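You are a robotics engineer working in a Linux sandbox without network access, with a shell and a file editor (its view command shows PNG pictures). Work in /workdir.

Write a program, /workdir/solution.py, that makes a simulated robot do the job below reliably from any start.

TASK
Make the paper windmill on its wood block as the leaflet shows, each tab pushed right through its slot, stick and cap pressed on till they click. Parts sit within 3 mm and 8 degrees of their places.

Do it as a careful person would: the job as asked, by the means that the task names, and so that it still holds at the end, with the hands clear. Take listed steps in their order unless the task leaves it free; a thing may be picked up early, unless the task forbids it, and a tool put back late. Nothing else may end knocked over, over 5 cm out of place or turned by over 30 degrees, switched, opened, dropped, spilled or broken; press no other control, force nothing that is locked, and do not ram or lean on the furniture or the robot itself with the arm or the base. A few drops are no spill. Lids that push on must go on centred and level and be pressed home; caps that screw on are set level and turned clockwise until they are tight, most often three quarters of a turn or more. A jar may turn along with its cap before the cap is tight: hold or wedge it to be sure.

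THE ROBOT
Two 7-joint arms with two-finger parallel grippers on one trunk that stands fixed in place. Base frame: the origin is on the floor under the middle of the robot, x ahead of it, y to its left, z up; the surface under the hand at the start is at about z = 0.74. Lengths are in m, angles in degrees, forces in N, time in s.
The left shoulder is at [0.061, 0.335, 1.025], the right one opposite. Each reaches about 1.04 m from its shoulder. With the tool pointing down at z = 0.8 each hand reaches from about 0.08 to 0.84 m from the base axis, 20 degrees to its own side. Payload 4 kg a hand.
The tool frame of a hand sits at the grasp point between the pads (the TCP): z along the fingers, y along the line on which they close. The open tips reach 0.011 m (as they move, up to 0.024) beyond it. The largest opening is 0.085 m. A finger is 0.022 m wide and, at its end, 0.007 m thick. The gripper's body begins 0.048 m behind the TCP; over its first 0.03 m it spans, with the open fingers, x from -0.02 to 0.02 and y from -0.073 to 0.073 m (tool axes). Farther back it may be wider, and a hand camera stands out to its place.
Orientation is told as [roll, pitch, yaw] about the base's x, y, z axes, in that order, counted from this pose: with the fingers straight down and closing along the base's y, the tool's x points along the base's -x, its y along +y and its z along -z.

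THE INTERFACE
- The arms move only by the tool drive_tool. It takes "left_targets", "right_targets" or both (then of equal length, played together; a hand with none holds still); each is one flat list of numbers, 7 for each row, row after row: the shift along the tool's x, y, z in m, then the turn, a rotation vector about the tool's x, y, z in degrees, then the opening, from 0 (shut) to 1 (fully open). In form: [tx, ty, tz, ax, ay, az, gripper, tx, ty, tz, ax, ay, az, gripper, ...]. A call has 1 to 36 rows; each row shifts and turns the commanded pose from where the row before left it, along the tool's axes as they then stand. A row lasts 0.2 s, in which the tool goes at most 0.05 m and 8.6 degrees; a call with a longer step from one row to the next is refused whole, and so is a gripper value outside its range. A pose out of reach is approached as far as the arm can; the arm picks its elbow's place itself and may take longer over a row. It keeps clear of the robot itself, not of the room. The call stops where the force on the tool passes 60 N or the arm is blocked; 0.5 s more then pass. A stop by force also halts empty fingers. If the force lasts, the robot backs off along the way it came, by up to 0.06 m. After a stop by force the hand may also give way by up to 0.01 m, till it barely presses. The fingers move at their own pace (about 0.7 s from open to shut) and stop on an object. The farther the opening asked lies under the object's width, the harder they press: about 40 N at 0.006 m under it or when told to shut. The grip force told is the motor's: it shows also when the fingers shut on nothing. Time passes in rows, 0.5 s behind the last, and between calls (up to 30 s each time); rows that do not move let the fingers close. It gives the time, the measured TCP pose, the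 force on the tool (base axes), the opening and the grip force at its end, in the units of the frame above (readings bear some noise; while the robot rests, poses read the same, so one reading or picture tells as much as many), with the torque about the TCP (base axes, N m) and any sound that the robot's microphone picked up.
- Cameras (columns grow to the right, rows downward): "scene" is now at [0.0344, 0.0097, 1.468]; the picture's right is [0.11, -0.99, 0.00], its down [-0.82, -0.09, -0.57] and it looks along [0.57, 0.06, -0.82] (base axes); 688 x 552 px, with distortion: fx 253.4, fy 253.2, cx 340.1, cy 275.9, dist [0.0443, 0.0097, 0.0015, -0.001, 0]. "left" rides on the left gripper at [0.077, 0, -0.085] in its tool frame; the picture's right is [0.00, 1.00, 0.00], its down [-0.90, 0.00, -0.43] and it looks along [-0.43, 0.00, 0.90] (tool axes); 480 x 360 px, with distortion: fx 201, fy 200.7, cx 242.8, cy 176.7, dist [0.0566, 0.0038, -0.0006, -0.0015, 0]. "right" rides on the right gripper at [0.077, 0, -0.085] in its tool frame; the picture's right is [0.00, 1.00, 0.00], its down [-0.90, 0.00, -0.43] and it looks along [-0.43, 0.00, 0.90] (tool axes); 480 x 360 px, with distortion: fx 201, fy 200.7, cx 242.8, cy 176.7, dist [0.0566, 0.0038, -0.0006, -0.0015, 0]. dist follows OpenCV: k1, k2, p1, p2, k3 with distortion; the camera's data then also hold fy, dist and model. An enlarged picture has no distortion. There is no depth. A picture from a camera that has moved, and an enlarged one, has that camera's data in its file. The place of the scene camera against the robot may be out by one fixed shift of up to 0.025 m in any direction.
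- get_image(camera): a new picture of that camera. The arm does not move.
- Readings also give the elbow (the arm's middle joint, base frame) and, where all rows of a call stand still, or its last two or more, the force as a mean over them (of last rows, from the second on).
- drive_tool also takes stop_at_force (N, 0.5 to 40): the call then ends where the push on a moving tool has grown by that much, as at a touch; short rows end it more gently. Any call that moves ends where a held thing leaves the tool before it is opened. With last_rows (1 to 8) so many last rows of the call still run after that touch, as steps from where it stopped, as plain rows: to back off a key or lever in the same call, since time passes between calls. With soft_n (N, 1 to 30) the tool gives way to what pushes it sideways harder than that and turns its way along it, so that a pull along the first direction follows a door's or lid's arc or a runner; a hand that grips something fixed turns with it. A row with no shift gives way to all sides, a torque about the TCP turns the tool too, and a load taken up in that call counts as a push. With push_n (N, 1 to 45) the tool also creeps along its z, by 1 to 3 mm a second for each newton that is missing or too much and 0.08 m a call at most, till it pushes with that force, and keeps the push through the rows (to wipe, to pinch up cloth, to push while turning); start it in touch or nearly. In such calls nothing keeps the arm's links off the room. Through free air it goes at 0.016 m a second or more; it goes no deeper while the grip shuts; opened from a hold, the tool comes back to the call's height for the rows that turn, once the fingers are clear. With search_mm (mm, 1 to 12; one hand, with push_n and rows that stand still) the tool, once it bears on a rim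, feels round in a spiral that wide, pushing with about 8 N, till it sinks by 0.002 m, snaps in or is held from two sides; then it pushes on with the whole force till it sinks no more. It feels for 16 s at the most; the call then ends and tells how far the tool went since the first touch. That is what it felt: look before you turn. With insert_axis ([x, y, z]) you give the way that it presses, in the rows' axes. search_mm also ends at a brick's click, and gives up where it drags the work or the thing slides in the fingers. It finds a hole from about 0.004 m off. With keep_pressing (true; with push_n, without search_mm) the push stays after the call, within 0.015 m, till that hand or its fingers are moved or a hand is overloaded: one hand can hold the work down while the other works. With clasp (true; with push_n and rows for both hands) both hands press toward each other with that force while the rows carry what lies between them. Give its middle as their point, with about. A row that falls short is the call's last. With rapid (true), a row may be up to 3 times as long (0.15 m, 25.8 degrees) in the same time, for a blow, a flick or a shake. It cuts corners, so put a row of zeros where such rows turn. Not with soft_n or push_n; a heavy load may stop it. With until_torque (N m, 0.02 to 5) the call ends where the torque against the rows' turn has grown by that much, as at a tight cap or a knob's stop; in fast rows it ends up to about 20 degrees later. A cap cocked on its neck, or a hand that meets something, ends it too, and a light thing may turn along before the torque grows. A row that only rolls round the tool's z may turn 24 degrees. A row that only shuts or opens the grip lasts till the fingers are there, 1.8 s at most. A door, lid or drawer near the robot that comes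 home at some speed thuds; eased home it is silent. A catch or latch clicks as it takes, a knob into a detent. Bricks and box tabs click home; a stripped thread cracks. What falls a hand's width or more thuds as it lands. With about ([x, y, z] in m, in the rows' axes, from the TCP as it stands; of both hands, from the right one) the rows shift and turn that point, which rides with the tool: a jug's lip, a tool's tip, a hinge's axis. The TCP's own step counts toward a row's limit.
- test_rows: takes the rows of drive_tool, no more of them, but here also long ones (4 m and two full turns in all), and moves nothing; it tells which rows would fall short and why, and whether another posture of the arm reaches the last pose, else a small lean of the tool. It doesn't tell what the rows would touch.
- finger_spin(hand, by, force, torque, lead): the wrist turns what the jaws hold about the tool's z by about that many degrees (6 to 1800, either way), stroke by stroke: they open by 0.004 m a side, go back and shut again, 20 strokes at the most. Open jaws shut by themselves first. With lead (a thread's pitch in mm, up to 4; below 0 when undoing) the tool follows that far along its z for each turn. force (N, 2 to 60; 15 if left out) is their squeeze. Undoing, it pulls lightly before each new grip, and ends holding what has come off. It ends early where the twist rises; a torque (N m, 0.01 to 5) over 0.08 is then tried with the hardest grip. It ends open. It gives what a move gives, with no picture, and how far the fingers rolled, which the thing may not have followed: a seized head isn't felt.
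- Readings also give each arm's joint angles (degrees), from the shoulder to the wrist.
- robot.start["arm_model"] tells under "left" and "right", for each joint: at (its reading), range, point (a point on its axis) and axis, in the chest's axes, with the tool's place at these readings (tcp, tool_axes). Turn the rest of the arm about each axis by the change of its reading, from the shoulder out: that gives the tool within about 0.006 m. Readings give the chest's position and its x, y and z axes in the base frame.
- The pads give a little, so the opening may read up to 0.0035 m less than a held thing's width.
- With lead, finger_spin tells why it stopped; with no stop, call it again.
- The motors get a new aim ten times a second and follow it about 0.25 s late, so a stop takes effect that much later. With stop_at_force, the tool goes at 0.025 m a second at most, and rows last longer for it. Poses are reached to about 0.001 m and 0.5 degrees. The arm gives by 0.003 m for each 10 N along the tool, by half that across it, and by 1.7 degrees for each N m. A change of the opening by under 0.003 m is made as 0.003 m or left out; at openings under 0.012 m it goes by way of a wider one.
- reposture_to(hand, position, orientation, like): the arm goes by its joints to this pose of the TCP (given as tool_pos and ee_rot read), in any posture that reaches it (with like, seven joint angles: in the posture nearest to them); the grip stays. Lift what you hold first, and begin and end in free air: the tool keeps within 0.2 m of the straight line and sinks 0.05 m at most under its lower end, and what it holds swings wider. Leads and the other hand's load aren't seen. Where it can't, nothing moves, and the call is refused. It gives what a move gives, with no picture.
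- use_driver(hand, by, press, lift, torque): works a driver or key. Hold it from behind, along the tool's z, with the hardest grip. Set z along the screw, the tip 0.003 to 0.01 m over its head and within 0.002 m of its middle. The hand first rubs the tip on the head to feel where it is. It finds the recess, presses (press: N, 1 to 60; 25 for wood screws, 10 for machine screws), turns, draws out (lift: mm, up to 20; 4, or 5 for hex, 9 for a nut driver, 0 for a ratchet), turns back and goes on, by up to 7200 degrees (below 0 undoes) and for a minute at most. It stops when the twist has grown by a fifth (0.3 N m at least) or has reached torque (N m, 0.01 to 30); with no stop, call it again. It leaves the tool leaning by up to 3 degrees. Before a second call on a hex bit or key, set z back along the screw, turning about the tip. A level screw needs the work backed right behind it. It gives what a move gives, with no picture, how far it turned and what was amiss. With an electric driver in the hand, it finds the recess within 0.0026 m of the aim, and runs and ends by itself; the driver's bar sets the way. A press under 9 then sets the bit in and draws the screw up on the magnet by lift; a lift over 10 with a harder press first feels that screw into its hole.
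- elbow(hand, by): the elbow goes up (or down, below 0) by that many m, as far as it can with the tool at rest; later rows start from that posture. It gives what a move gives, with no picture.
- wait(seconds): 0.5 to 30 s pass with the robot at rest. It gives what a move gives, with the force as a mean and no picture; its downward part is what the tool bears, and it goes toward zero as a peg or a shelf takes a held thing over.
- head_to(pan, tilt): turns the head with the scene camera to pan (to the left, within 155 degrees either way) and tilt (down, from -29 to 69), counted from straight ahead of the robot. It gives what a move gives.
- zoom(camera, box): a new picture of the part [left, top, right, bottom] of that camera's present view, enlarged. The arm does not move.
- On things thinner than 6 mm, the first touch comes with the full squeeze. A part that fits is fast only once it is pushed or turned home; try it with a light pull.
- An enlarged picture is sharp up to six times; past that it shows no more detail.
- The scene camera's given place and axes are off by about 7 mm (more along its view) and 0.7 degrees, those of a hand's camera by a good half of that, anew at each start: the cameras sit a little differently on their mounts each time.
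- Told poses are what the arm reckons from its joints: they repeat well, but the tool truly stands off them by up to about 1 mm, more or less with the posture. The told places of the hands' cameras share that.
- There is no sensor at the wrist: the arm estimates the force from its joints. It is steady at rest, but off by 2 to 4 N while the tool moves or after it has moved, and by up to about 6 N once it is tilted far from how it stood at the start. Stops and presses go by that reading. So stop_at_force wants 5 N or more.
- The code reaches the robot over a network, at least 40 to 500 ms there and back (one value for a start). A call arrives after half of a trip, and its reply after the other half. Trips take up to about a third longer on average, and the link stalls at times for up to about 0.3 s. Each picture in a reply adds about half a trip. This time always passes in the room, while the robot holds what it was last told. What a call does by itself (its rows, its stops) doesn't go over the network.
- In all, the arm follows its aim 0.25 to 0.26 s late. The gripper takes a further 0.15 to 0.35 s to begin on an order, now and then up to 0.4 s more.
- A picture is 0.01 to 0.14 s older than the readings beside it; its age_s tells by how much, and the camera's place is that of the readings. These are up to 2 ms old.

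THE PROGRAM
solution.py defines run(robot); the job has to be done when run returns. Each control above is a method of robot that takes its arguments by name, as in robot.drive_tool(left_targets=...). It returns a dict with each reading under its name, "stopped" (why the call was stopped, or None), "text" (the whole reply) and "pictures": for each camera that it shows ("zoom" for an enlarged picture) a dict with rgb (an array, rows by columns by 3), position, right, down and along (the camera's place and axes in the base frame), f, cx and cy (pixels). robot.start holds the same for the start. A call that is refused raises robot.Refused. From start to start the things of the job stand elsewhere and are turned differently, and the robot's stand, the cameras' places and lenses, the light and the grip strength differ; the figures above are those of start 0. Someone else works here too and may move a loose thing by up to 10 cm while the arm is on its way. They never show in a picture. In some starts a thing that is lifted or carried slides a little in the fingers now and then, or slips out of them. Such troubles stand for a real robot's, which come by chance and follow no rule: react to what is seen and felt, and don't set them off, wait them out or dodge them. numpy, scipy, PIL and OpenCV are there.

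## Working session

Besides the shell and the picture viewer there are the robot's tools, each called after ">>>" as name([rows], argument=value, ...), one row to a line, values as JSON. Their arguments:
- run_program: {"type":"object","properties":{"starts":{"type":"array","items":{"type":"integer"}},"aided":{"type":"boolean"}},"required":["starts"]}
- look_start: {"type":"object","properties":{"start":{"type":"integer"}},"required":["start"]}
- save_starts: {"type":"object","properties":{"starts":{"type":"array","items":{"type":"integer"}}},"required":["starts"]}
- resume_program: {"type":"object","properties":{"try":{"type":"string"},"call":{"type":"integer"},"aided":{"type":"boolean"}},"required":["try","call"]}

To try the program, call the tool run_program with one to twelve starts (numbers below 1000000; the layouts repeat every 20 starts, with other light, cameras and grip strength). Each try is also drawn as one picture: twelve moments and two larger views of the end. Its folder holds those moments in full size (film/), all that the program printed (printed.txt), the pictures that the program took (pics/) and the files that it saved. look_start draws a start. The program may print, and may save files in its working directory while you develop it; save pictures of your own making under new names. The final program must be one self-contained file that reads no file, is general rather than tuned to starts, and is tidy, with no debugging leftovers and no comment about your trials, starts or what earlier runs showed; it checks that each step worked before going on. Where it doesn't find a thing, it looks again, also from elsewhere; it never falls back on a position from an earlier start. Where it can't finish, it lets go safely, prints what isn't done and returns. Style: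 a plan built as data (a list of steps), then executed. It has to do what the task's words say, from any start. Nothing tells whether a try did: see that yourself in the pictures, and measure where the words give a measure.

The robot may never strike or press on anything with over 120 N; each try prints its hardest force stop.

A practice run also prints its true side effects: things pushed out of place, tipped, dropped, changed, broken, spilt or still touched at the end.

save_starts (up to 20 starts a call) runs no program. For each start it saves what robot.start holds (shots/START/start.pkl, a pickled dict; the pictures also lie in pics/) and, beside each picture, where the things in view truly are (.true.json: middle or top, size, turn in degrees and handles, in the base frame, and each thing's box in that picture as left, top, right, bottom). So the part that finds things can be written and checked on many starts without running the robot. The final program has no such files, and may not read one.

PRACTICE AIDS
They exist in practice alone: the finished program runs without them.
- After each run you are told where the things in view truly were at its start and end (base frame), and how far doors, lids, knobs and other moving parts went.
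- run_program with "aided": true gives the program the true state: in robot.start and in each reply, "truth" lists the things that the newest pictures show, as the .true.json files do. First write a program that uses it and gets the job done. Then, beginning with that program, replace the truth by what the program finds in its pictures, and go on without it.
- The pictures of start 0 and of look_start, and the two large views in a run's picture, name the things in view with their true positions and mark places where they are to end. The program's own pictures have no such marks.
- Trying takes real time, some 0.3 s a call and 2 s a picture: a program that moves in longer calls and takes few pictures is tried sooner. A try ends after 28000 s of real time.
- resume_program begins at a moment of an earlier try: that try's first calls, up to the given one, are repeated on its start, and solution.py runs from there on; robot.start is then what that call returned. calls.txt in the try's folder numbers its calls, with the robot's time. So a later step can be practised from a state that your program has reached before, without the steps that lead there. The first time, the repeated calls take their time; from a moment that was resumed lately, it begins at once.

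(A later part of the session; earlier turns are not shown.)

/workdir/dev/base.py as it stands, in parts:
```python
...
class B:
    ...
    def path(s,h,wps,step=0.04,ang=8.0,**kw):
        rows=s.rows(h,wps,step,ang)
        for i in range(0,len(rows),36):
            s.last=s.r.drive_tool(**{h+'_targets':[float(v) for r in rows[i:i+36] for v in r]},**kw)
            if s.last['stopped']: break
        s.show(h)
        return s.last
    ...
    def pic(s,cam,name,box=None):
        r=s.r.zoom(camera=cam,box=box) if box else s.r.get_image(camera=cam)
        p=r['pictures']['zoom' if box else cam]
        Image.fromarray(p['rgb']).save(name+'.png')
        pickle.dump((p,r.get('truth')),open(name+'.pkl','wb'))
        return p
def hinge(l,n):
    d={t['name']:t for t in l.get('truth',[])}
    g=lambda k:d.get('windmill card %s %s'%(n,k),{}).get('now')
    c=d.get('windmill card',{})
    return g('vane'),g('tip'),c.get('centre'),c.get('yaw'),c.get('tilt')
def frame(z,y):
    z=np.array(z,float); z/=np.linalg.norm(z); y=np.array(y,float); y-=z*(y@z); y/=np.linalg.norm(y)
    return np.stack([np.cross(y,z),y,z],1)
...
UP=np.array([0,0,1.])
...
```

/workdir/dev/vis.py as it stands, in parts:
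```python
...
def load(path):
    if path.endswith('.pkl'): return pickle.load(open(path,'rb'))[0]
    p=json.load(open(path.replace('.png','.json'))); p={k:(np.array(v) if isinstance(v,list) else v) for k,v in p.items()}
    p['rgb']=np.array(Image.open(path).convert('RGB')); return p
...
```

View /tmp/m.png

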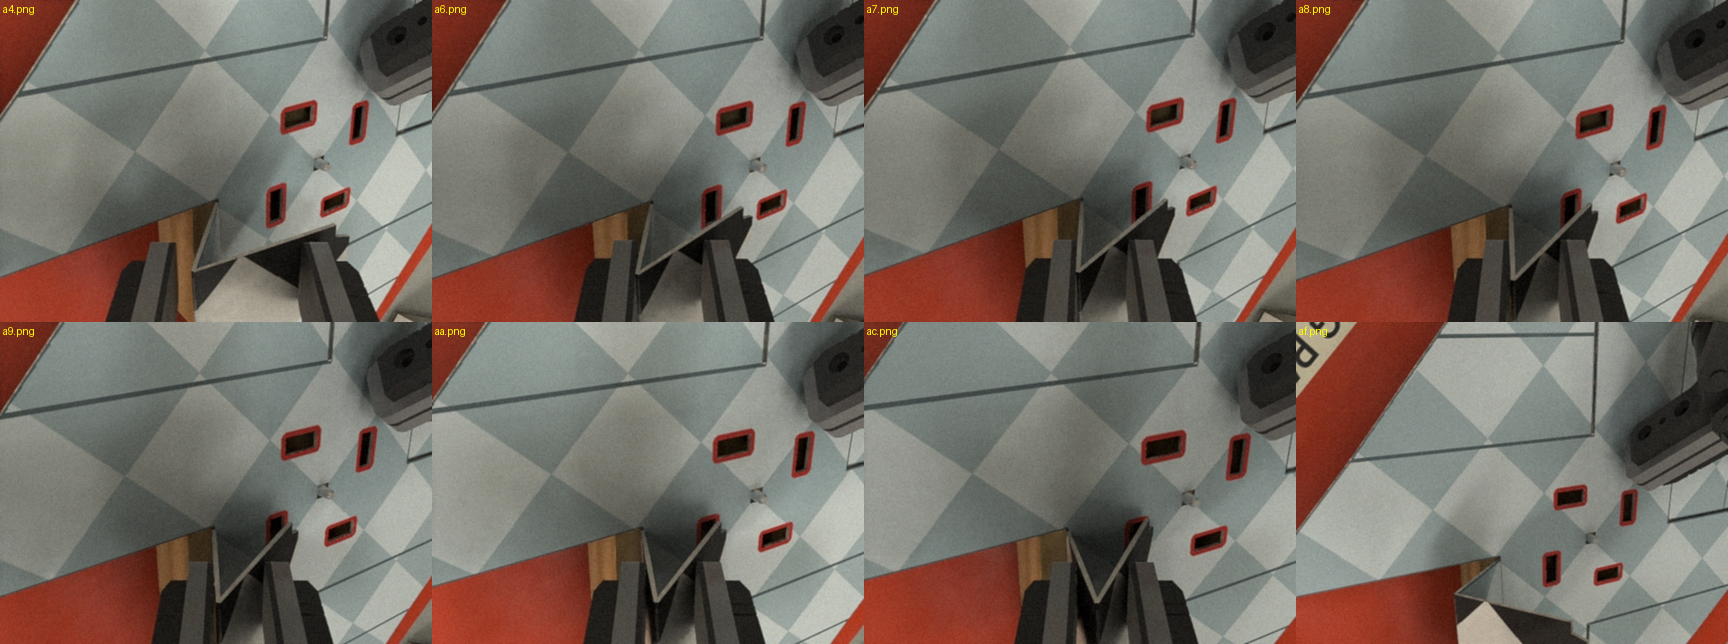

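```bash
cd /workdir; ls; cat dev/base.py; cat dev/e6.py; cat dev/vis.py; cat dev/kin.py; cat dev/mont.py; ls runs
```

```text
dev
pics
runs
shots
solution.py
start0
import numpy as np, json, pickle
from PIL import Image
from scipy.spatial.transform import Rotation as Rot
R0 = np.diag([-1., 1., -1.])
def rpy(r=0,p=0,y=0): return Rot.from_euler('xyz',[r,p,y],degrees=True).as_matrix()@R0
def torpy(R): return Rot.from_matrix(R@R0.T).as_euler('xyz',degrees=True)
class B:
    def __init__(s, robot):
        s.r=robot; s.last=robot.start; s.g={'left':1.0,'right':1.0}
    def pose(s,h):
        return np.array(s.last[h+'_tool_pos']), rpy(*s.last[h+'_ee_rot'])
    def rows(s,h,wps,step=0.04,ang=8.0):
        p,R=s.pose(h); rows=[]
        for (q,Q,g) in wps:
            q=p if q is None else np.array(q,float); Q=R if Q is None else Q
            if g is None: g=s.g[h]
            s.g[h]=g
            rv=Rot.from_matrix(R.T@Q).as_rotvec()
            n=max(1,int(np.ceil(max(np.linalg.norm(q-p)/step,np.degrees(np.linalg.norm(rv))/ang))))
            d=(q-p)/n; dR=Rot.from_rotvec(rv/n).as_matrix()
            for i in range(n):
                rows.append(list(R.T@d)+list(np.degrees(rv/n))+[g]); R=R@dR
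            p=q
        return rows
    def go(s,h,p=None,R=None,g=None,step=0.04,ang=8.0,**kw):
        return s.path(h,[(p,R,g)],step,ang,**kw)
    def path(s,h,wps,step=0.04,ang=8.0,**kw):
        rows=s.rows(h,wps,step,ang)
        for i in range(0,len(rows),36):
            s.last=s.r.drive_tool(**{h+'_targets':[float(v) for r in rows[i:i+36] for v in r]},**kw)
            if s.last['stopped']: break
        s.show(h)
        return s.last
    def show(s,h):
        l=s.last
        print(h,'t',l['t'],l[h+'_tool_pos'],l[h+'_ee_rot'],'F',l[h+'_wrist_force'],'w',l[h+'_grip_width'],l[h+'_finger_force'],'J',l[h+'_joint angles'],l['stopped'],[x for x in l['text'].split('\n') if 'sound' in x.lower() or 'hear' in x.lower()])
    def pic(s,cam,name,box=None):
        r=s.r.zoom(camera=cam,box=box) if box else s.r.get_image(camera=cam)
        p=r['pictures']['zoom' if box else cam]
        Image.fromarray(p['rgb']).save(name+'.png')
        pickle.dump((p,r.get('truth')),open(name+'.pkl','wb'))
        return p
def hinge(l,n):
    d={t['name']:t for t in l.get('truth',[])}
    g=lambda k:d.get('windmill card %s %s'%(n,k),{}).get('now')
    c=d.get('windmill card',{})
    return g('vane'),g('tip'),c.get('centre'),c.get('yaw'),c.get('tilt')
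def frame(z,y):
    z=np.array(z,float); z/=np.linalg.norm(z); y=np.array(y,float); y-=z*(y@z); y/=np.linalg.norm(y)
    return np.stack([np.cross(y,z),y,z],1)
def reach(w): return 0.024-0.013*(w/0.085)**2.6
UP=np.array([0,0,1.])
def rotm(a,t):
    K=np.array([[0,-a[2],a[1]],[a[2],0,-a[0]],[-a[1],a[0],0]]); return np.eye(3)+np.sin(t)*K+(1-np.cos(t))*K@K
class Kin:
    def __init__(s,start,h):
        m=start['arm_model'][h]; s.q0=np.array(m['at']); s.rng=np.array(m['range']); s.pt=np.array(m['point']); s.ax=np.array(m['axis'])
        s.ax/=np.linalg.norm(s.ax,axis=1)[:,None]
        s.tcp=np.array(m['tcp']); s.T=np.array(m['tool_axes']).T; s.c=np.array(start['chest position'])
    def fk(s,q):
        R=np.eye(3); t=np.zeros(3); P=[]; A=[]
        for i in range(7):
            P.append(R@s.pt[i]+t+s.c); A.append(R@s.ax[i])
            Q=rotm(s.ax[i],np.radians(q[i]-s.q0[i])); t=t+R@(s.pt[i]-Q@s.pt[i]); R=R@Q
        return R@s.tcp+t+s.c, R@s.T, np.array(P), np.array(A)
    def ik(s,p,R,q,it=60):
        q=np.array(q,float)
        for _ in range(it):
            x,Q,P,A=s.fk(q)
            e=np.r_[p-x,0.3*Rot.from_matrix(R@Q.T).as_rotvec()]
            if np.linalg.norm(e)<2e-4: break
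            J=np.r_[np.cross(A,x-P).T,0.3*A.T]
            free=np.ones(7,bool)
            for _ in range(3):
                Jf=J*free; dq=Jf.T@np.linalg.solve(Jf@Jf.T+1e-4*np.eye(6),e)
                hit=((q>=s.rng[:,1]-1e-6)&(dq>0))|((q<=s.rng[:,0]+1e-6)&(dq<0))
                if not hit.any(): break
                free&=~hit
            dq=np.degrees(dq); m=np.abs(dq).max()
            if m>20: dq*=20/m
            q=np.clip(q+dq,s.rng[:,0],s.rng[:,1])
        return q,np.linalg.norm(e)

def margin(K,q):
    return np.minimum(q-K.rng[:,0],K.rng[:,1]-q)
def postures(K,h,p,R):
    sg=1 if h=='left' else -1
    out=[]
    for j1 in (0,45,90):
      for j3 in (-50,0,50):
        for j7 in (-100,100):
            q,e=K.ik(p,R,[j1,30,j3,90,0,60,j7])
            if e<1e-3:
                P=K.fk(q)[2]
                m=margin(K,q)
                out.append((np.sum(np.maximum(0,40-m)**2)/100+ (1.45-P[3][2])*30+max(0,0.12-sg*P[3][1])*100,q))
    out.sort(key=lambda a:a[0]); return out
def repost(b,h,p,R):
    K=Kin(b.r.start,h); o=postures(K,h,p,R); print('like',np.round(o[0][1]))
    b.last=b.r.reposture_to(hand=h,position=[float(x) for x in p],orientation=[float(x) for x in torpy(R)],like=[float(x) for x in o[0][1]])
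    B.show(b,h)
def reach(w): return 0.0107-0.0433+np.sqrt(0.05715**2-(w/2-0.0052)**2)
def run(robot):
    b=B(robot); b.show=lambda h:None
    C=np.array([0.575,0.115,0.776]); s=2**-.5
    U=np.array([-s,-s,0]); V=np.cross(UP,U)
    def P(u,v,z): return C+(u*U+v*V+z*UP)/1000
    RL=frame([0.15,-0.66,-0.72],[1,0.2,0]); 
    if RL[2,0]<0: RL=frame([0.15,-0.66,-0.72],[-1,-0.2,0])
    repost(b,'left',P(-15,-30,100)-RL[:,2]*0.024,RL)
    b.go('left',P(-15,-30,20)-RL[:,2]*0.024,RL,0)
    b.go('left',P(-15,-30,7)-RL[:,2]*0.024,RL,0,step=0.002); B.show(b,'left')
    def R(a):
        z=-U*np.sin(np.radians(a))-UP*np.cos(np.radians(a))
        return frame(z,-np.cross(z,V))
    repost(b,'right',P(150,15,100)-R(35)[:,2]*0.024,R(35))
    def pose(u,z,w,a,v=15):
        Q=R(a); n=-U*np.cos(np.radians(a))+UP*np.sin(np.radians(a))
        return (P(u,v,z)-n*w/2000-Q[:,2]*reach(w/1000),Q,w/85)
    def log(x):
        l=b.last
        print(x,hinge(l,'fourth')[:2],hinge(l,'fourth')[3:],l['right_wrist_force'],l['right_grip_width'],l['text'].split('head pan')[1][20:],l['stopped'] or '')
    def pb(u,z,v=15,w=60,a=35): return pose(u-w*np.cos(np.radians(a)),z+w*np.sin(np.radians(a)),w,a,v)
    cs=lambda t:np.array([np.cos(np.radians(t)),np.sin(np.radians(t))])
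    b.path('right',[pb(140,40),pb(135,-14)])
    H=np.array([79.4,5]); c=14*cs(55)
    b.path('right',[pb(122,-14),pb(121.5,-1.5)],step=0.006); log('A0')
    for t in (20,35,55):
        b.path('right',[pb(*(H+50*cs(t)-c))],step=0.006); log(t)
    b.path('right',[pb(*(H+36*cs(t))) for t in (75,95,115,125)],step=0.008); log('A')
    b.path('right',[pb(*(H+36*cs(t))) for t in (100,75)]+[pb(125,45),pb(125,45,76),pb(95,-14,76)],step=0.015); log('rel')
    Pv=np.array([44,0.])
    b.path('right',[pb(69,-14,76),pb(69,0,76)]+[pb(*(Pv+32*cs(t)-12*cs(55)),76) for t in (30,55)],step=0.006); log('B0')
    b.path('right',[pb(*(Pv+21*cs(t)),76) for t in (75,95)],step=0.005); log('B')
    b.path('right',[pb(65,17,76),pb(110,25,76),pose(75,60,60,35,76)],step=0.012); log('rel')
    k=0
    for x in [(72,55,45,35),(45,55,45,35),(33,45,45,35),(30,35,45,35),(35,29,35,35),(39,25,25,35),(41,22,18,35),(42,21,14,35),(40,20,14,35),(38,19,14,32),(36,18.5,14,29),(34,18,14,26),(32,18,14,26)]:
        b.path('right',[pose(*x)]*2,step=0.005)
        if k>3: b.pic('right','a%x'%k,[150,100,330,235])
        k+=1
        log(x)
    b.path('right',[pose(25,25,35,26)]*3+[pose(50,80,35,26)],step=0.005)
    log('end'); b.pic('right','af',[150,60,330,195])
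import numpy as np, cv2, pickle, json
from PIL import Image
def load(path):
    if path.endswith('.pkl'): return pickle.load(open(path,'rb'))[0]
    p=json.load(open(path.replace('.png','.json'))); p={k:(np.array(v) if isinstance(v,list) else v) for k,v in p.items()}
    p['rgb']=np.array(Image.open(path).convert('RGB')); return p
def project(p,X):
    X=np.asarray(X,float); d=X-p['position']
    z=d@p['along']; x=d@p['right']/z; y=d@p['down']/z
    if p.get('dist') is not None:
        k1,k2,p1,p2,k3=p['dist']; r2=x*x+y*y; k=1+k1*r2+k2*r2**2+k3*r2**3
        x,y=x*k+2*p1*x*y+p2*(r2+2*x*x), y*k+p1*(r2+2*y*y)+2*p2*x*y
    return np.stack([p['f']*x+p['cx'],p.get('fy',p['f'])*y+p['cy']],-1)
def ray(p,uv):
    uv=np.asarray(uv,float); x=(uv[...,0]-p['cx'])/p['f']; y=(uv[...,1]-p['cy'])/p.get('fy',p['f'])
    if p.get('dist') is not None:
        k1,k2,p1,p2,k3=p['dist']; x0,y0=x,y
        for _ in range(20):
            r2=x*x+y*y; k=1+k1*r2+k2*r2**2+k3*r2**3
            x,y=(x0-2*p1*x*y-p2*(r2+2*x*x))/k,(y0-p1*(r2+2*y*y)-2*p2*x*y)/k
    return x[...,None]*p['right']+y[...,None]*p['down']+p['along']
def onz(p,uv,z):
    r=ray(p,uv); return p['position']+r*((z-p['position'][2])/r[...,2])[...,None]
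def rect(p,o,eu,ev,ur,vr,res):
    u=np.arange(ur[0],ur[1],res); v=np.arange(vr[1],vr[0],-res)
    U,V=np.meshgrid(u,v); X=np.asarray(o)+U[...,None]*np.asarray(eu)+V[...,None]*np.asarray(ev)
    uv=project(p,X).astype(np.float32)
    return cv2.remap(p['rgb'],uv[...,0],uv[...,1],cv2.INTER_CUBIC)
def grid(im,ur,vr,res,step=0.01):
    im=im.copy()
    for u in np.arange(np.ceil(ur[0]/step)*step,ur[1],step):
        x=int(round((u-ur[0])/res)); im[:,x:x+1]=im[:,x:x+1]*0.6+np.array([0,100,0]); cv2.putText(im,'%d'%round(u*1000),(x+2,12),0,0.4,(255,255,0))
    for v in np.arange(np.ceil(vr[0]/step)*step,vr[1],step):
        y=int(round((vr[1]-v)/res)); im[y:y+1]=im[y:y+1]*0.6+np.array([0,100,0]); cv2.putText(im,'%d'%round(v*1000),(2,y-2),0,0.4,(255,255,0))
    return im
import numpy as np, pickle
from scipy.spatial.transform import Rotation as Rot
from scipy.optimize import least_squares
R0 = np.diag([-1., 1., -1.])
def rpy(r=0,p=0,y=0): return Rot.from_euler('xyz',[r,p,y],degrees=True).as_matrix()@R0
def rotm(a,t):
    K=np.array([[0,-a[2],a[1]],[a[2],0,-a[0]],[-a[1],a[0],0]]); return np.eye(3)+np.sin(t)*K+(1-np.cos(t))*K@K
class Kin:
    def __init__(s,start,h):
        m=start['arm_model'][h]; s.q0=np.array(m['at']); s.rng=np.array(m['range']); s.pt=np.array(m['point']); s.ax=np.array(m['axis'])
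        s.ax/=np.linalg.norm(s.ax,axis=1)[:,None]
        s.tcp=np.array(m['tcp']); s.T=np.array(m['tool_axes']).T; s.c=np.array(start['chest position'])
    def fk(s,q):
        R=np.eye(3); t=np.zeros(3); P=[]; A=[]
        for i in range(7):
            P.append(R@s.pt[i]+t+s.c); A.append(R@s.ax[i])
            Q=rotm(s.ax[i],np.radians(q[i]-s.q0[i])); t=t+R@(s.pt[i]-Q@s.pt[i]); R=R@Q
        return R@s.tcp+t+s.c, R@s.T, np.array(P), np.array(A)
    def ik(s,p,R,q,it=60):
        q=np.array(q,float)
        for _ in range(it):
            x,Q,P,A=s.fk(q)
            e=np.r_[p-x,0.3*Rot.from_matrix(R@Q.T).as_rotvec()]
            if np.linalg.norm(e)<2e-4: break
            J=np.r_[np.cross(A,x-P).T,0.3*A.T]
            free=np.ones(7,bool)
            for _ in range(3):
                Jf=J*free; dq=Jf.T@np.linalg.solve(Jf@Jf.T+1e-4*np.eye(6),e)
                hit=((q>=s.rng[:,1]-1e-6)&(dq>0))|((q<=s.rng[:,0]+1e-6)&(dq<0))
                if not hit.any(): break
                free&=~hit
            dq=np.degrees(dq); m=np.abs(dq).max()
            if m>20: dq*=20/m
            q=np.clip(q+dq,s.rng[:,0],s.rng[:,1])
        return q,np.linalg.norm(e)
def quick(h,p,R):
    """range of wrist bend J6 over the elbow circle for elbow-up postures; shoulder-wrist distance"""
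    S=np.array([0.061,0.335 if h=='left' else -0.335,1.025]); z=R[:,2]; W=np.array(p)-0.3095*z
    d=np.linalg.norm(W-S); a,b=0.4208,0.3143
    if d>a+b-0.002 or d<0.245: return d,None
    n=(W-S)/d; l=(a*a-b*b+d*d)/(2*d); r=np.sqrt(a*a-l*l)
    up=np.array([0,0,1.])-n*n[2]; up/=np.linalg.norm(up); sd=np.cross(n,up)
    j=[]
    for ph in np.radians(np.arange(-75,76,5)):
        E=S+n*l+r*(np.cos(ph)*up+np.sin(ph)*sd); j.append(np.degrees(np.arccos((W-E)@z/b)))
    return d,min(j)
import sys
from PIL import Image
# usage: mont.py out cols scale rot files...
out=sys.argv[1]; cols=int(sys.argv[2]); sc=float(sys.argv[3]); rot=int(sys.argv[4]); fs=sys.argv[5:]
ims=[Image.open(f).convert('RGB') for f in fs]
ims=[i.rotate(rot,expand=True) if rot else i for i in ims]
ims=[i.resize((int(i.width*sc),int(i.height*sc)),Image.LANCZOS) for i in ims]
w=max(i.width for i in ims); h=max(i.height for i in ims)
M=Image.new('RGB',(w*cols,h*((len(ims)+cols-1)//cols)))
from PIL import ImageDraw
import os
for k,i in enumerate(ims):
    ImageDraw.Draw(i).text((3,3),os.path.basename(fs[k]),fill=(255,255,0))
    M.paste(i,((k%cols)*w,(k//cols)*h))
M.save(out)
002_start1
003_start4
004_start4
005_start13
006_start1
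007_start1
008_start1
009_start13
010_start13
011_start13
012_start13
013_start13
```

View /workdir/start0/pics/000_scene.png

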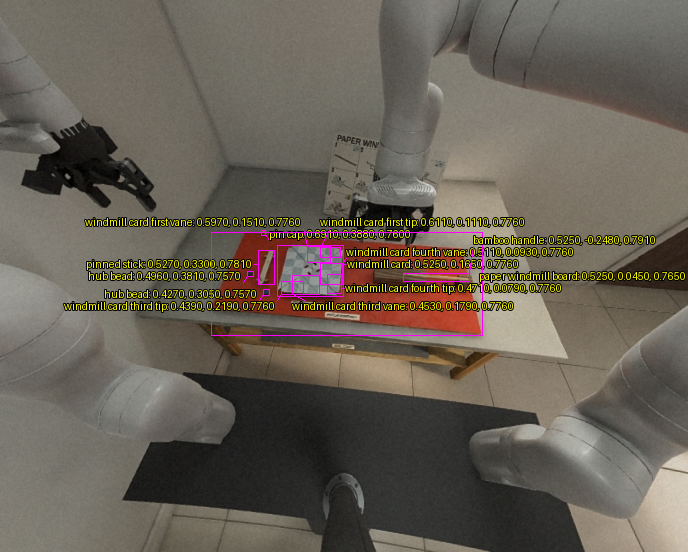

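```bash
cd /workdir; ls runs/*/ | head -150; ls pics
```

```text
runs/002_start1/:
pics

runs/003_start4/:
c0.pkl
c0.png
c0z.pkl
c0z.png
calls.txt
film
film.png
h0.pkl
h0.png
h0z.pkl
h0z.png
h1.pkl
h1.png
leaf.pkl
leaf.png
pics
printed.txt
s0.pkl
s0.png
solution.py
st0.pkl
st0.png

runs/004_start4/:
calls.txt
cs0.pkl
cs0.png
cs1.pkl
cs1.png
film
film.png
hs0.pkl
hs0.png
hs1.pkl
hs1.png
ht0.pkl
ht0.png
ht1.pkl
ht1.png
p00.pkl
p00.png
p01.pkl
p01.png
p02.pkl
p02.png
p03.pkl
p03.png
p04.pkl
p04.png
p05.pkl
p05.png
p06.pkl
p06.png
p07.pkl
p07.png
p08.pkl
p08.png
p09.pkl
p09.png
p10.pkl
p10.png
pics
printed.txt
q0.pkl
q0.png
q1.pkl
q1.png
solution.py
ss0.pkl
ss0.png
ss1.pkl
ss1.png

runs/005_start13/:
calls.txt
film
film.png
pics
printed.txt
s0.pkl
s0.png
s1.pkl
s1.png
s2.pkl
s2.png
s3.pkl
s3.png
s4.pkl
s4.png
s5.pkl
s5.png
solution.py
t0.pkl
t0.png
t10.pkl
t10.png
t11.pkl
t11.png
t12.pkl
t12.png
t13.pkl
t13.png
t2.pkl
t2.png
t3.pkl
t3.png
t4.pkl
t4.png
t5.pkl
t5.png
t6.pkl
t6.png

runs/006_start1/:
all.pkl
all.png
calls.txt
film
film.png
g0_0.pkl
g0_0.png
g90_0.pkl
g90_0.png
g90_100.pkl
g90_100.png
g90_20.pkl
g90_20.png
g90_50.pkl
g90_50.png
pics
pose0_0.pk
pose90_0.pk
pose90_100.pk
pose90_20.pk
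pose90_50.pk
printed.txt
solution.py

runs/007_start1/:
all.pkl
all.png
calls.txt
film
film.png
g180_0.pkl
g180_0.png
```

View /workdir/runs/003_start4/leaf.png

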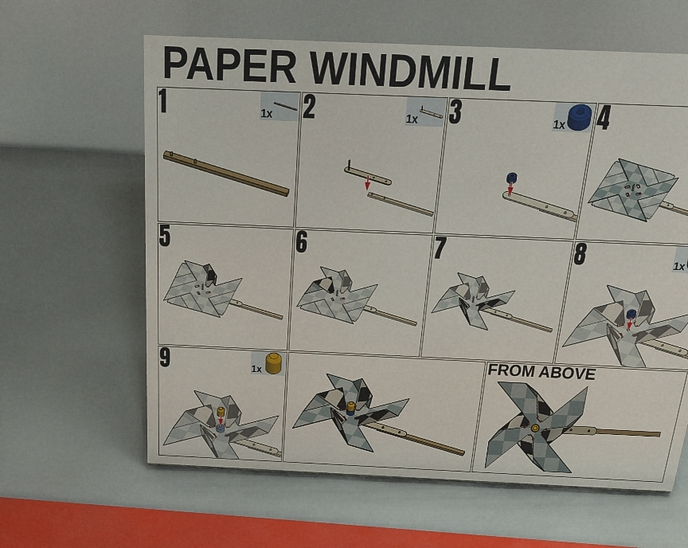

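View /workdir/runs/003_start4/c0.png

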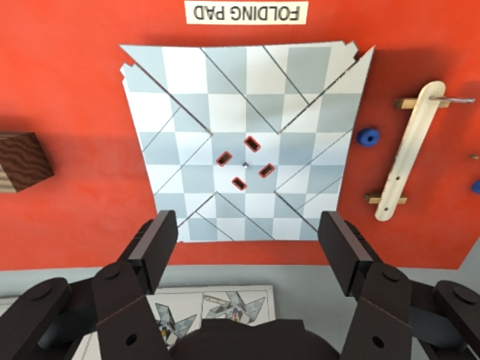

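View /workdir/runs/013_start13/film.png

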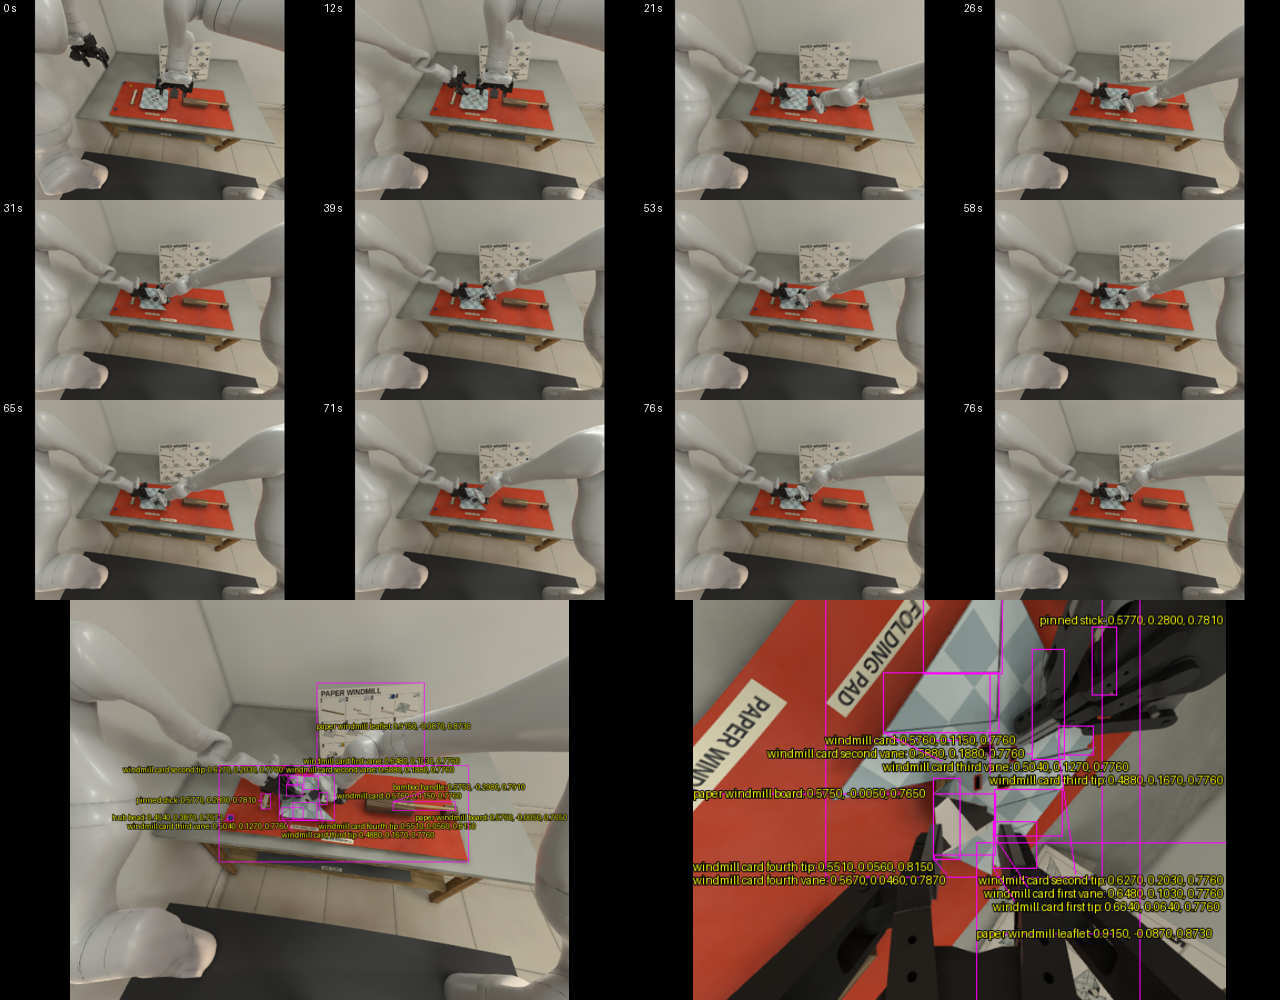

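```bash
cd /workdir; cat runs/013_start13/calls.txt | cut -c1-110; python3 -c "
import pickle
p,t=pickle.load(open('runs/013_start13/a8.pkl','rb'))
for x in t:
    if 'fourth' in x['name'] or x['name'] in('windmill card','bamboo handle','pinned stick','pin cap'): print(x)
"; python3 dev/mont.py /tmp/m.png 2 0.9 0 runs/004_start4/hs0.png runs/004_start4/ht0.png runs/003_start4/h0.png runs/004_start4/ss0.png
```

```text
1 12.0 s reposture_to
2 13.4 s drive_tool
3 15.7 s drive_tool
4 21.1 s reposture_to
5 22.7 s drive_tool
6 24.7 s drive_tool
7 26.2 s drive_tool
8 27.6 s drive_tool
9 29.1 s drive_tool
10 31.3 s drive_tool
11 35.6 s drive_tool
12 39.1 s drive_tool
13 40.7 s drive_tool
14 43.2 s drive_tool
15 46.9 s drive_tool
16 49.2 s drive_tool
17 51.1 s drive_tool
18 52.5 s drive_tool
19 53.8 s drive_tool
20 54.2 s zoom
21 56.2 s drive_tool
22 56.5 s zoom
23 58.5 s drive_tool
24 58.9 s zoom
25 61.3 s drive_tool
26 61.6 s zoom
27 63.1 s drive_tool
28 63.5 s zoom
29 64.9 s drive_tool
30 65.3 s zoom
31 66.8 s drive_tool
32 67.2 s zoom
33 68.7 s drive_tool
34 69.1 s zoom
35 70.5 s drive_tool
36 70.9 s zoom
37 75.2 s drive_tool
38 75.6 s zoom
{'name': 'windmill card', 'centre': [0.576, 0.115, 0.776], 'size': [0.279, 0.279, 0.001], 'yaw': -43.0, 'tilt': 0, 'foot_top_z': [0.775, 0.776]}
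{'name': 'pinned stick', 'centre': [0.577, 0.28, 0.781], 'size': [0.149, 0.018, 0.037], 'yaw': 0.0, 'tilt': 0, 'foot_top_z': [0.763, 0.8]}
{'name': 'pin cap', 'centre': [0.686, 0.336, 0.76], 'size': [0.016, 0.016, 0.018], 'yaw': -21.0, 'tilt': 0, 'foot_top_z': [0.751, 0.769]}
{'name': 'windmill card fourth tip', 'centre': [0.561, 0.067, 0.798], 'handles': [[0.567, 0.09, 0.789]], 'moves': 'turns', 'axis': [-0.73, 0.68, 0.0], 'pivot': [0.556, 0.047, 0.806], 'now': 146.1, 'shut_open': [149.0, 0.0]}
{'name': 'windmill card fourth vane', 'centre': [0.569, 0.049, 0.79], 'moves': 'turns', 'axis': [-0.73, 0.68, 0.0], 'pivot': [0.581, 0.05, 0.776], 'now': 57.1, 'shut_open': [80.0, 0.0]}
{'name': 'bamboo handle', 'centre': [0.575, -0.298, 0.791], 'size': [0.21, 0.01, 0.012], 'yaw': -90.0, 'tilt': 0, 'foot_top_z': [0.785, 0.796]}
```

View /tmp/m.png

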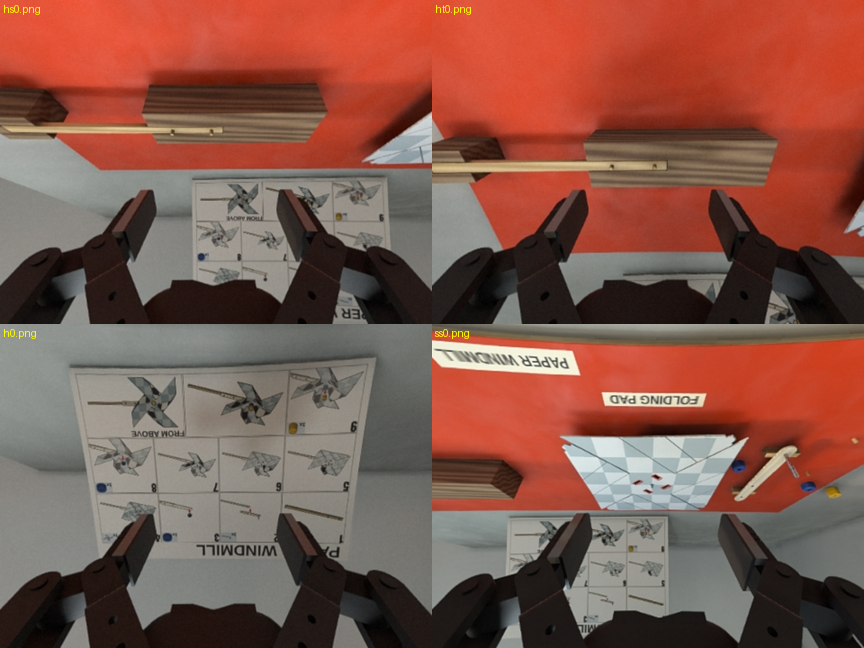

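```bash
cd /workdir; cat > dev/e7.py <<'EOF'
def reach(w): return 0.0107-0.0433+np.sqrt(0.05715**2-(w/2-0.0052)**2)
cs=lambda t:np.array([np.cos(np.radians(t)),np.sin(np.radians(t))])
def jaws(al,be,w,tilt):
    """inner fingertip corner for a vane at al and tip at be between jaws w apart"""
    Hp=np.array([43.8,0])+35.9*cs(al); th=al+be; n=cs(-tilt); nt=cs(th-90)
    # outer face touches the apex or its corner touches the vane
    if 90-tilt>=al:
        d=(w-1.0+0.5*nt@n)/(-cs(th)@n)
    else:
        nv=cs(al-90)
        d=(0.5-w*n@nv-0.5*nt@nv)/(cs(th)@nv)
    return Hp+d*cs(th)+0.5*nt,d
def run(robot):
    b=B(robot); b.show=lambda h:None
    C=np.array([0.5755,0.115,0.776]); s=2**-.5
    U=np.array([*cs(-133.5),0]); V=np.cross(UP,U)
    def P(u,v,z): return C+(u*U+v*V+z*UP)/1000
    def R(a):
        z=-U*np.sin(np.radians(a))-UP*np.cos(np.radians(a))
        return frame(z,-np.cross(z,V))
    def pose(u,z,w,a,v=15):
        Q=R(a); n=-U*np.cos(np.radians(a))+UP*np.sin(np.radians(a))
        return (P(u,v,z)-n*w/2000-Q[:,2]*reach(w/1000),Q,w/85)
    def log(x):
        l=b.last
        print(x,hinge(l,'fourth')[:2],hinge(l,'fourth')[3:],l['right_wrist_force'],l['right_grip_width'],l['text'].split('head pan')[1][20:],l['stopped'] or '')
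    k=0
    for x in [(46,135,26,35),(50,145,18,33),(54,152,18,28),(57,156,18,25),(60,156,18,24),(63,155,18,23),(66,154,18,22),(69,153,18,20),(72,152,18,18),(76,150.5,18,16),(80,149.5,18,14),(82,149.5,18,14)]:
        A,d=jaws(*x)
        b.path('right',[pose(*A,x[2],x[3])]*2,step=0.005)
        if k>3: b.pic('right','a%x'%k,[150,100,330,235])
        k+=1
        log((x,A.round(1),round(d,1)))
    b.path('right',[pose(*(A+[-5,8]),32,14)]*3+[pose(40,80,32,14)],step=0.005)
    log('end'); b.pic('right','af',[150,60,330,195])
EOF
cat dev/base.py dev/e7.py > solution.py
```

```text
(no output)
```

>>> resume_program(try="013_start13", call=19, aided=true)

```text
start 13: the program ran to its end; ended at 80 s after 22 calls; force stops 0; side effects: pw wheel is still touched; picture: runs/014_start13/film.png
truly, at the start (base frame, m): hub bead middle [0.454, 0.387, 0.757], turned 140.0 degrees; hub bead middle [0.719, 0.405, 0.757], turned -89.0 degrees; windmill card middle [0.575, 0.115, 0.776], turned -45.0 degrees; pinned stick middle [0.577, 0.28, 0.781], turned 0.0 degrees; pin cap middle [0.686, 0.336, 0.76], turned -21.0 degrees; windmill card fourth tip middle [0.521, 0.029, 0.776], turned to -0.0 degrees (shut 149.0, open 0.0); windmill card third vane middle [0.503, 0.129, 0.776], turned to -0.0 degrees (shut 80.0, open 0.0); windmill card fourth vane middle [0.561, 0.043, 0.776], turned to -0.0 degrees (shut 80.0, open 0.0); windmill card third tip middle [0.489, 0.169, 0.776], turned to -0.0 degrees (shut 149.0, open 0.0); paper windmill board middle [0.575, -0.005, 0.765], turned -90.0 degrees; windmill card second vane middle [0.589, 0.187, 0.776], turned to -0.0 degrees (shut 80.0, open 0.0); windmill card second tip middle [0.629, 0.201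, 0.776], turned to -0.0 degrees (shut 149.0, open 0.0); windmill card first vane middle [0.647, 0.101, 0.776], turned to -0.0 degrees (shut 80.0, open 0.0); windmill card first tip middle [0.661, 0.061, 0.776], turned to -0.0 degrees (shut 149.0, open 0.0)
truly, at the end (base frame, m): hub bead middle [0.454, 0.387, 0.757], turned 140.0 degrees; hub bead middle [0.719, 0.405, 0.757], turned -89.0 degrees; windmill card middle [0.576, 0.116, 0.776], turned -43.0 degrees; pinned stick middle [0.577, 0.28, 0.781], turned 0.0 degrees; pin cap middle [0.686, 0.336, 0.76], turned -21.0 degrees; windmill card second vane middle [0.588, 0.188, 0.776], turned to 0.4 degrees (shut 80.0, open 0.0); windmill card third vane middle [0.504, 0.128, 0.776], turned to 0.0 degrees (shut 80.0, open 0.0); windmill card third tip middle [0.488, 0.167, 0.776], turned to -0.0 degrees (shut 149.0, open 0.0); windmill card second tip middle [0.627, 0.204, 0.776], turned to -0.0 degrees (shut 149.0, open 0.0); windmill card fourth tip middle [0.565, 0.071, 0.796], turned to 152.4 degrees (shut 149.0, open 0.0); windmill card fourth vane middle [0.572, 0.052, 0.792], turned to 74.9 degrees (shut 80.0, open 0.0); windmill card first vane middle [0.648, 0.104, 0.776], turned to -0.0 degrees (shut 80.0, open 0.0); windmill card first tip middle [0.664, 0.064, 0.776], turned to -0.0 degrees (shut 149.0, open 0.0); paper windmill board middle [0.575, -0.005, 0.765], turned -90.0 degrees; bamboo handle middle [0.575, -0.298, 0.791], turned -90.0 degrees; paper windmill leaflet middle [0.915, -0.087, 0.873], turned -77.0 degrees
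truly, parts that move: windmill card fourth tip turns from 149 (shut) to 0 (open) degrees: -0 at the start, -0 to 156.6 on the way, 152.4 at the end; windmill card third vane turns from 80 (shut) to 0 (open) degrees: -0 at the start, -0 to -0 on the way, 0 at the end; windmill card fourth vane turns from 80 (shut) to 0 (open) degrees: -0 at the start, -0 to 83.6 on the way, 74.9 at the end; windmill card third tip turns from 149 (shut) to 0 (open) degrees: -0 at the start, -0 to -0 on the way, -0 at the end; windmill card second vane turns from 80 (shut) to 0 (open) degrees: -0 at the start, -0 to 0.4 on the way, 0.4 at the end; windmill card second tip turns from 149 (shut) to 0 (open) degrees: -0 at the start, -0 to -0 on the way, -0 at the end; windmill card first vane turns from 80 (shut) to 0 (open) degrees: -0 at the start, -0 to -0 on the way, -0 at the end; windmill card first tip turns from 149 (shut) to 0 (open) degrees: -0 at the start, -0 to -0 on the way, -0 at the end
((46, 135, 26, 35), array([38.2, 25.8]), np.float64(30.5)) (44.4, 132.7) (-43.0, 0) [-0.6, -0.2, -0.7] 0.0263  
((50, 145, 18, 33), array([42.7, 21.6]), np.float64(24.9)) (50.5, 144.4) (-43.0, 0) [-0.1, -0.3, 1.2] 0.0163  
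((54, 152, 18, 28), array([39.3, 17.1]), np.float64(28.2)) (54.2, 151.2) (-43.0, 0) [-0.6, -1.5, 0.3] 0.0163  
((57, 156, 18, 25), array([36.8, 13.5]), np.float64(31.3)) (57.0, 156.6) (-43.0, 0) [0.2, 0.2, -0.2] 0.0163  
((60, 156, 18, 24), array([34.7, 12. ]), np.float64(33.1)) (60.4, 155.6) (-43.0, 0) [-0.8, -0.7, 0.3] 0.0163  
((63, 155, 18, 23), array([32.9, 11.3]), np.float64(34.2)) (63.6, 154.5) (-43.0, 0) [-0.6, -1.9, -0.9] 0.0163  
((66, 154, 18, 22), array([31.1, 10.5]), np.float64(35.3)) (65.6, 154.7) (-43.0, 0) [0.0, -1.7, 0.6] 0.0163  
((69, 153, 18, 20), array([30.1, 10.3]), np.float64(35.3)) (69.1, 152.4) (-43.0, 0) [-0.9, -0.8, -0.6] 0.0163  
((72, 152, 18, 18), array([29.2, 10. ]), np.float64(35.3)) (71.0, 153.4) (-43.0, 0) [0.3, -1.1, 0.1] 0.0163 heard: click 
((76, 150.5, 18, 16), array([28.3, 10.1]), np.float64(34.6)) (71.7, 153.4) (-43.0, 0) [-2.2, -5.3, 0.8] 0.0166  
((80, 149.5, 18, 14), array([27.9, 10.2]), np.float64(33.5)) (74.6, 152.5) (-43.0, 0) [-3.3, -7.2, 0.5] 0.0166  
((82, 149.5, 18, 14), array([27.6,  9.7]), np.float64(33.4)) (74.8, 152.5) (-43.0, 0) [-3.6, -7.4, 0.6] 0.0166  
end (74.9, 152.4) (-43.0, 0) [1.0, -0.6, -0.5] 0.0318
```

```bash
cd /workdir
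python3 dev/mont.py /tmp/m.png 3 0.9 0 runs/014_start13/a{5,6,7,8,b,f}.png
```

```text
(no output)
```

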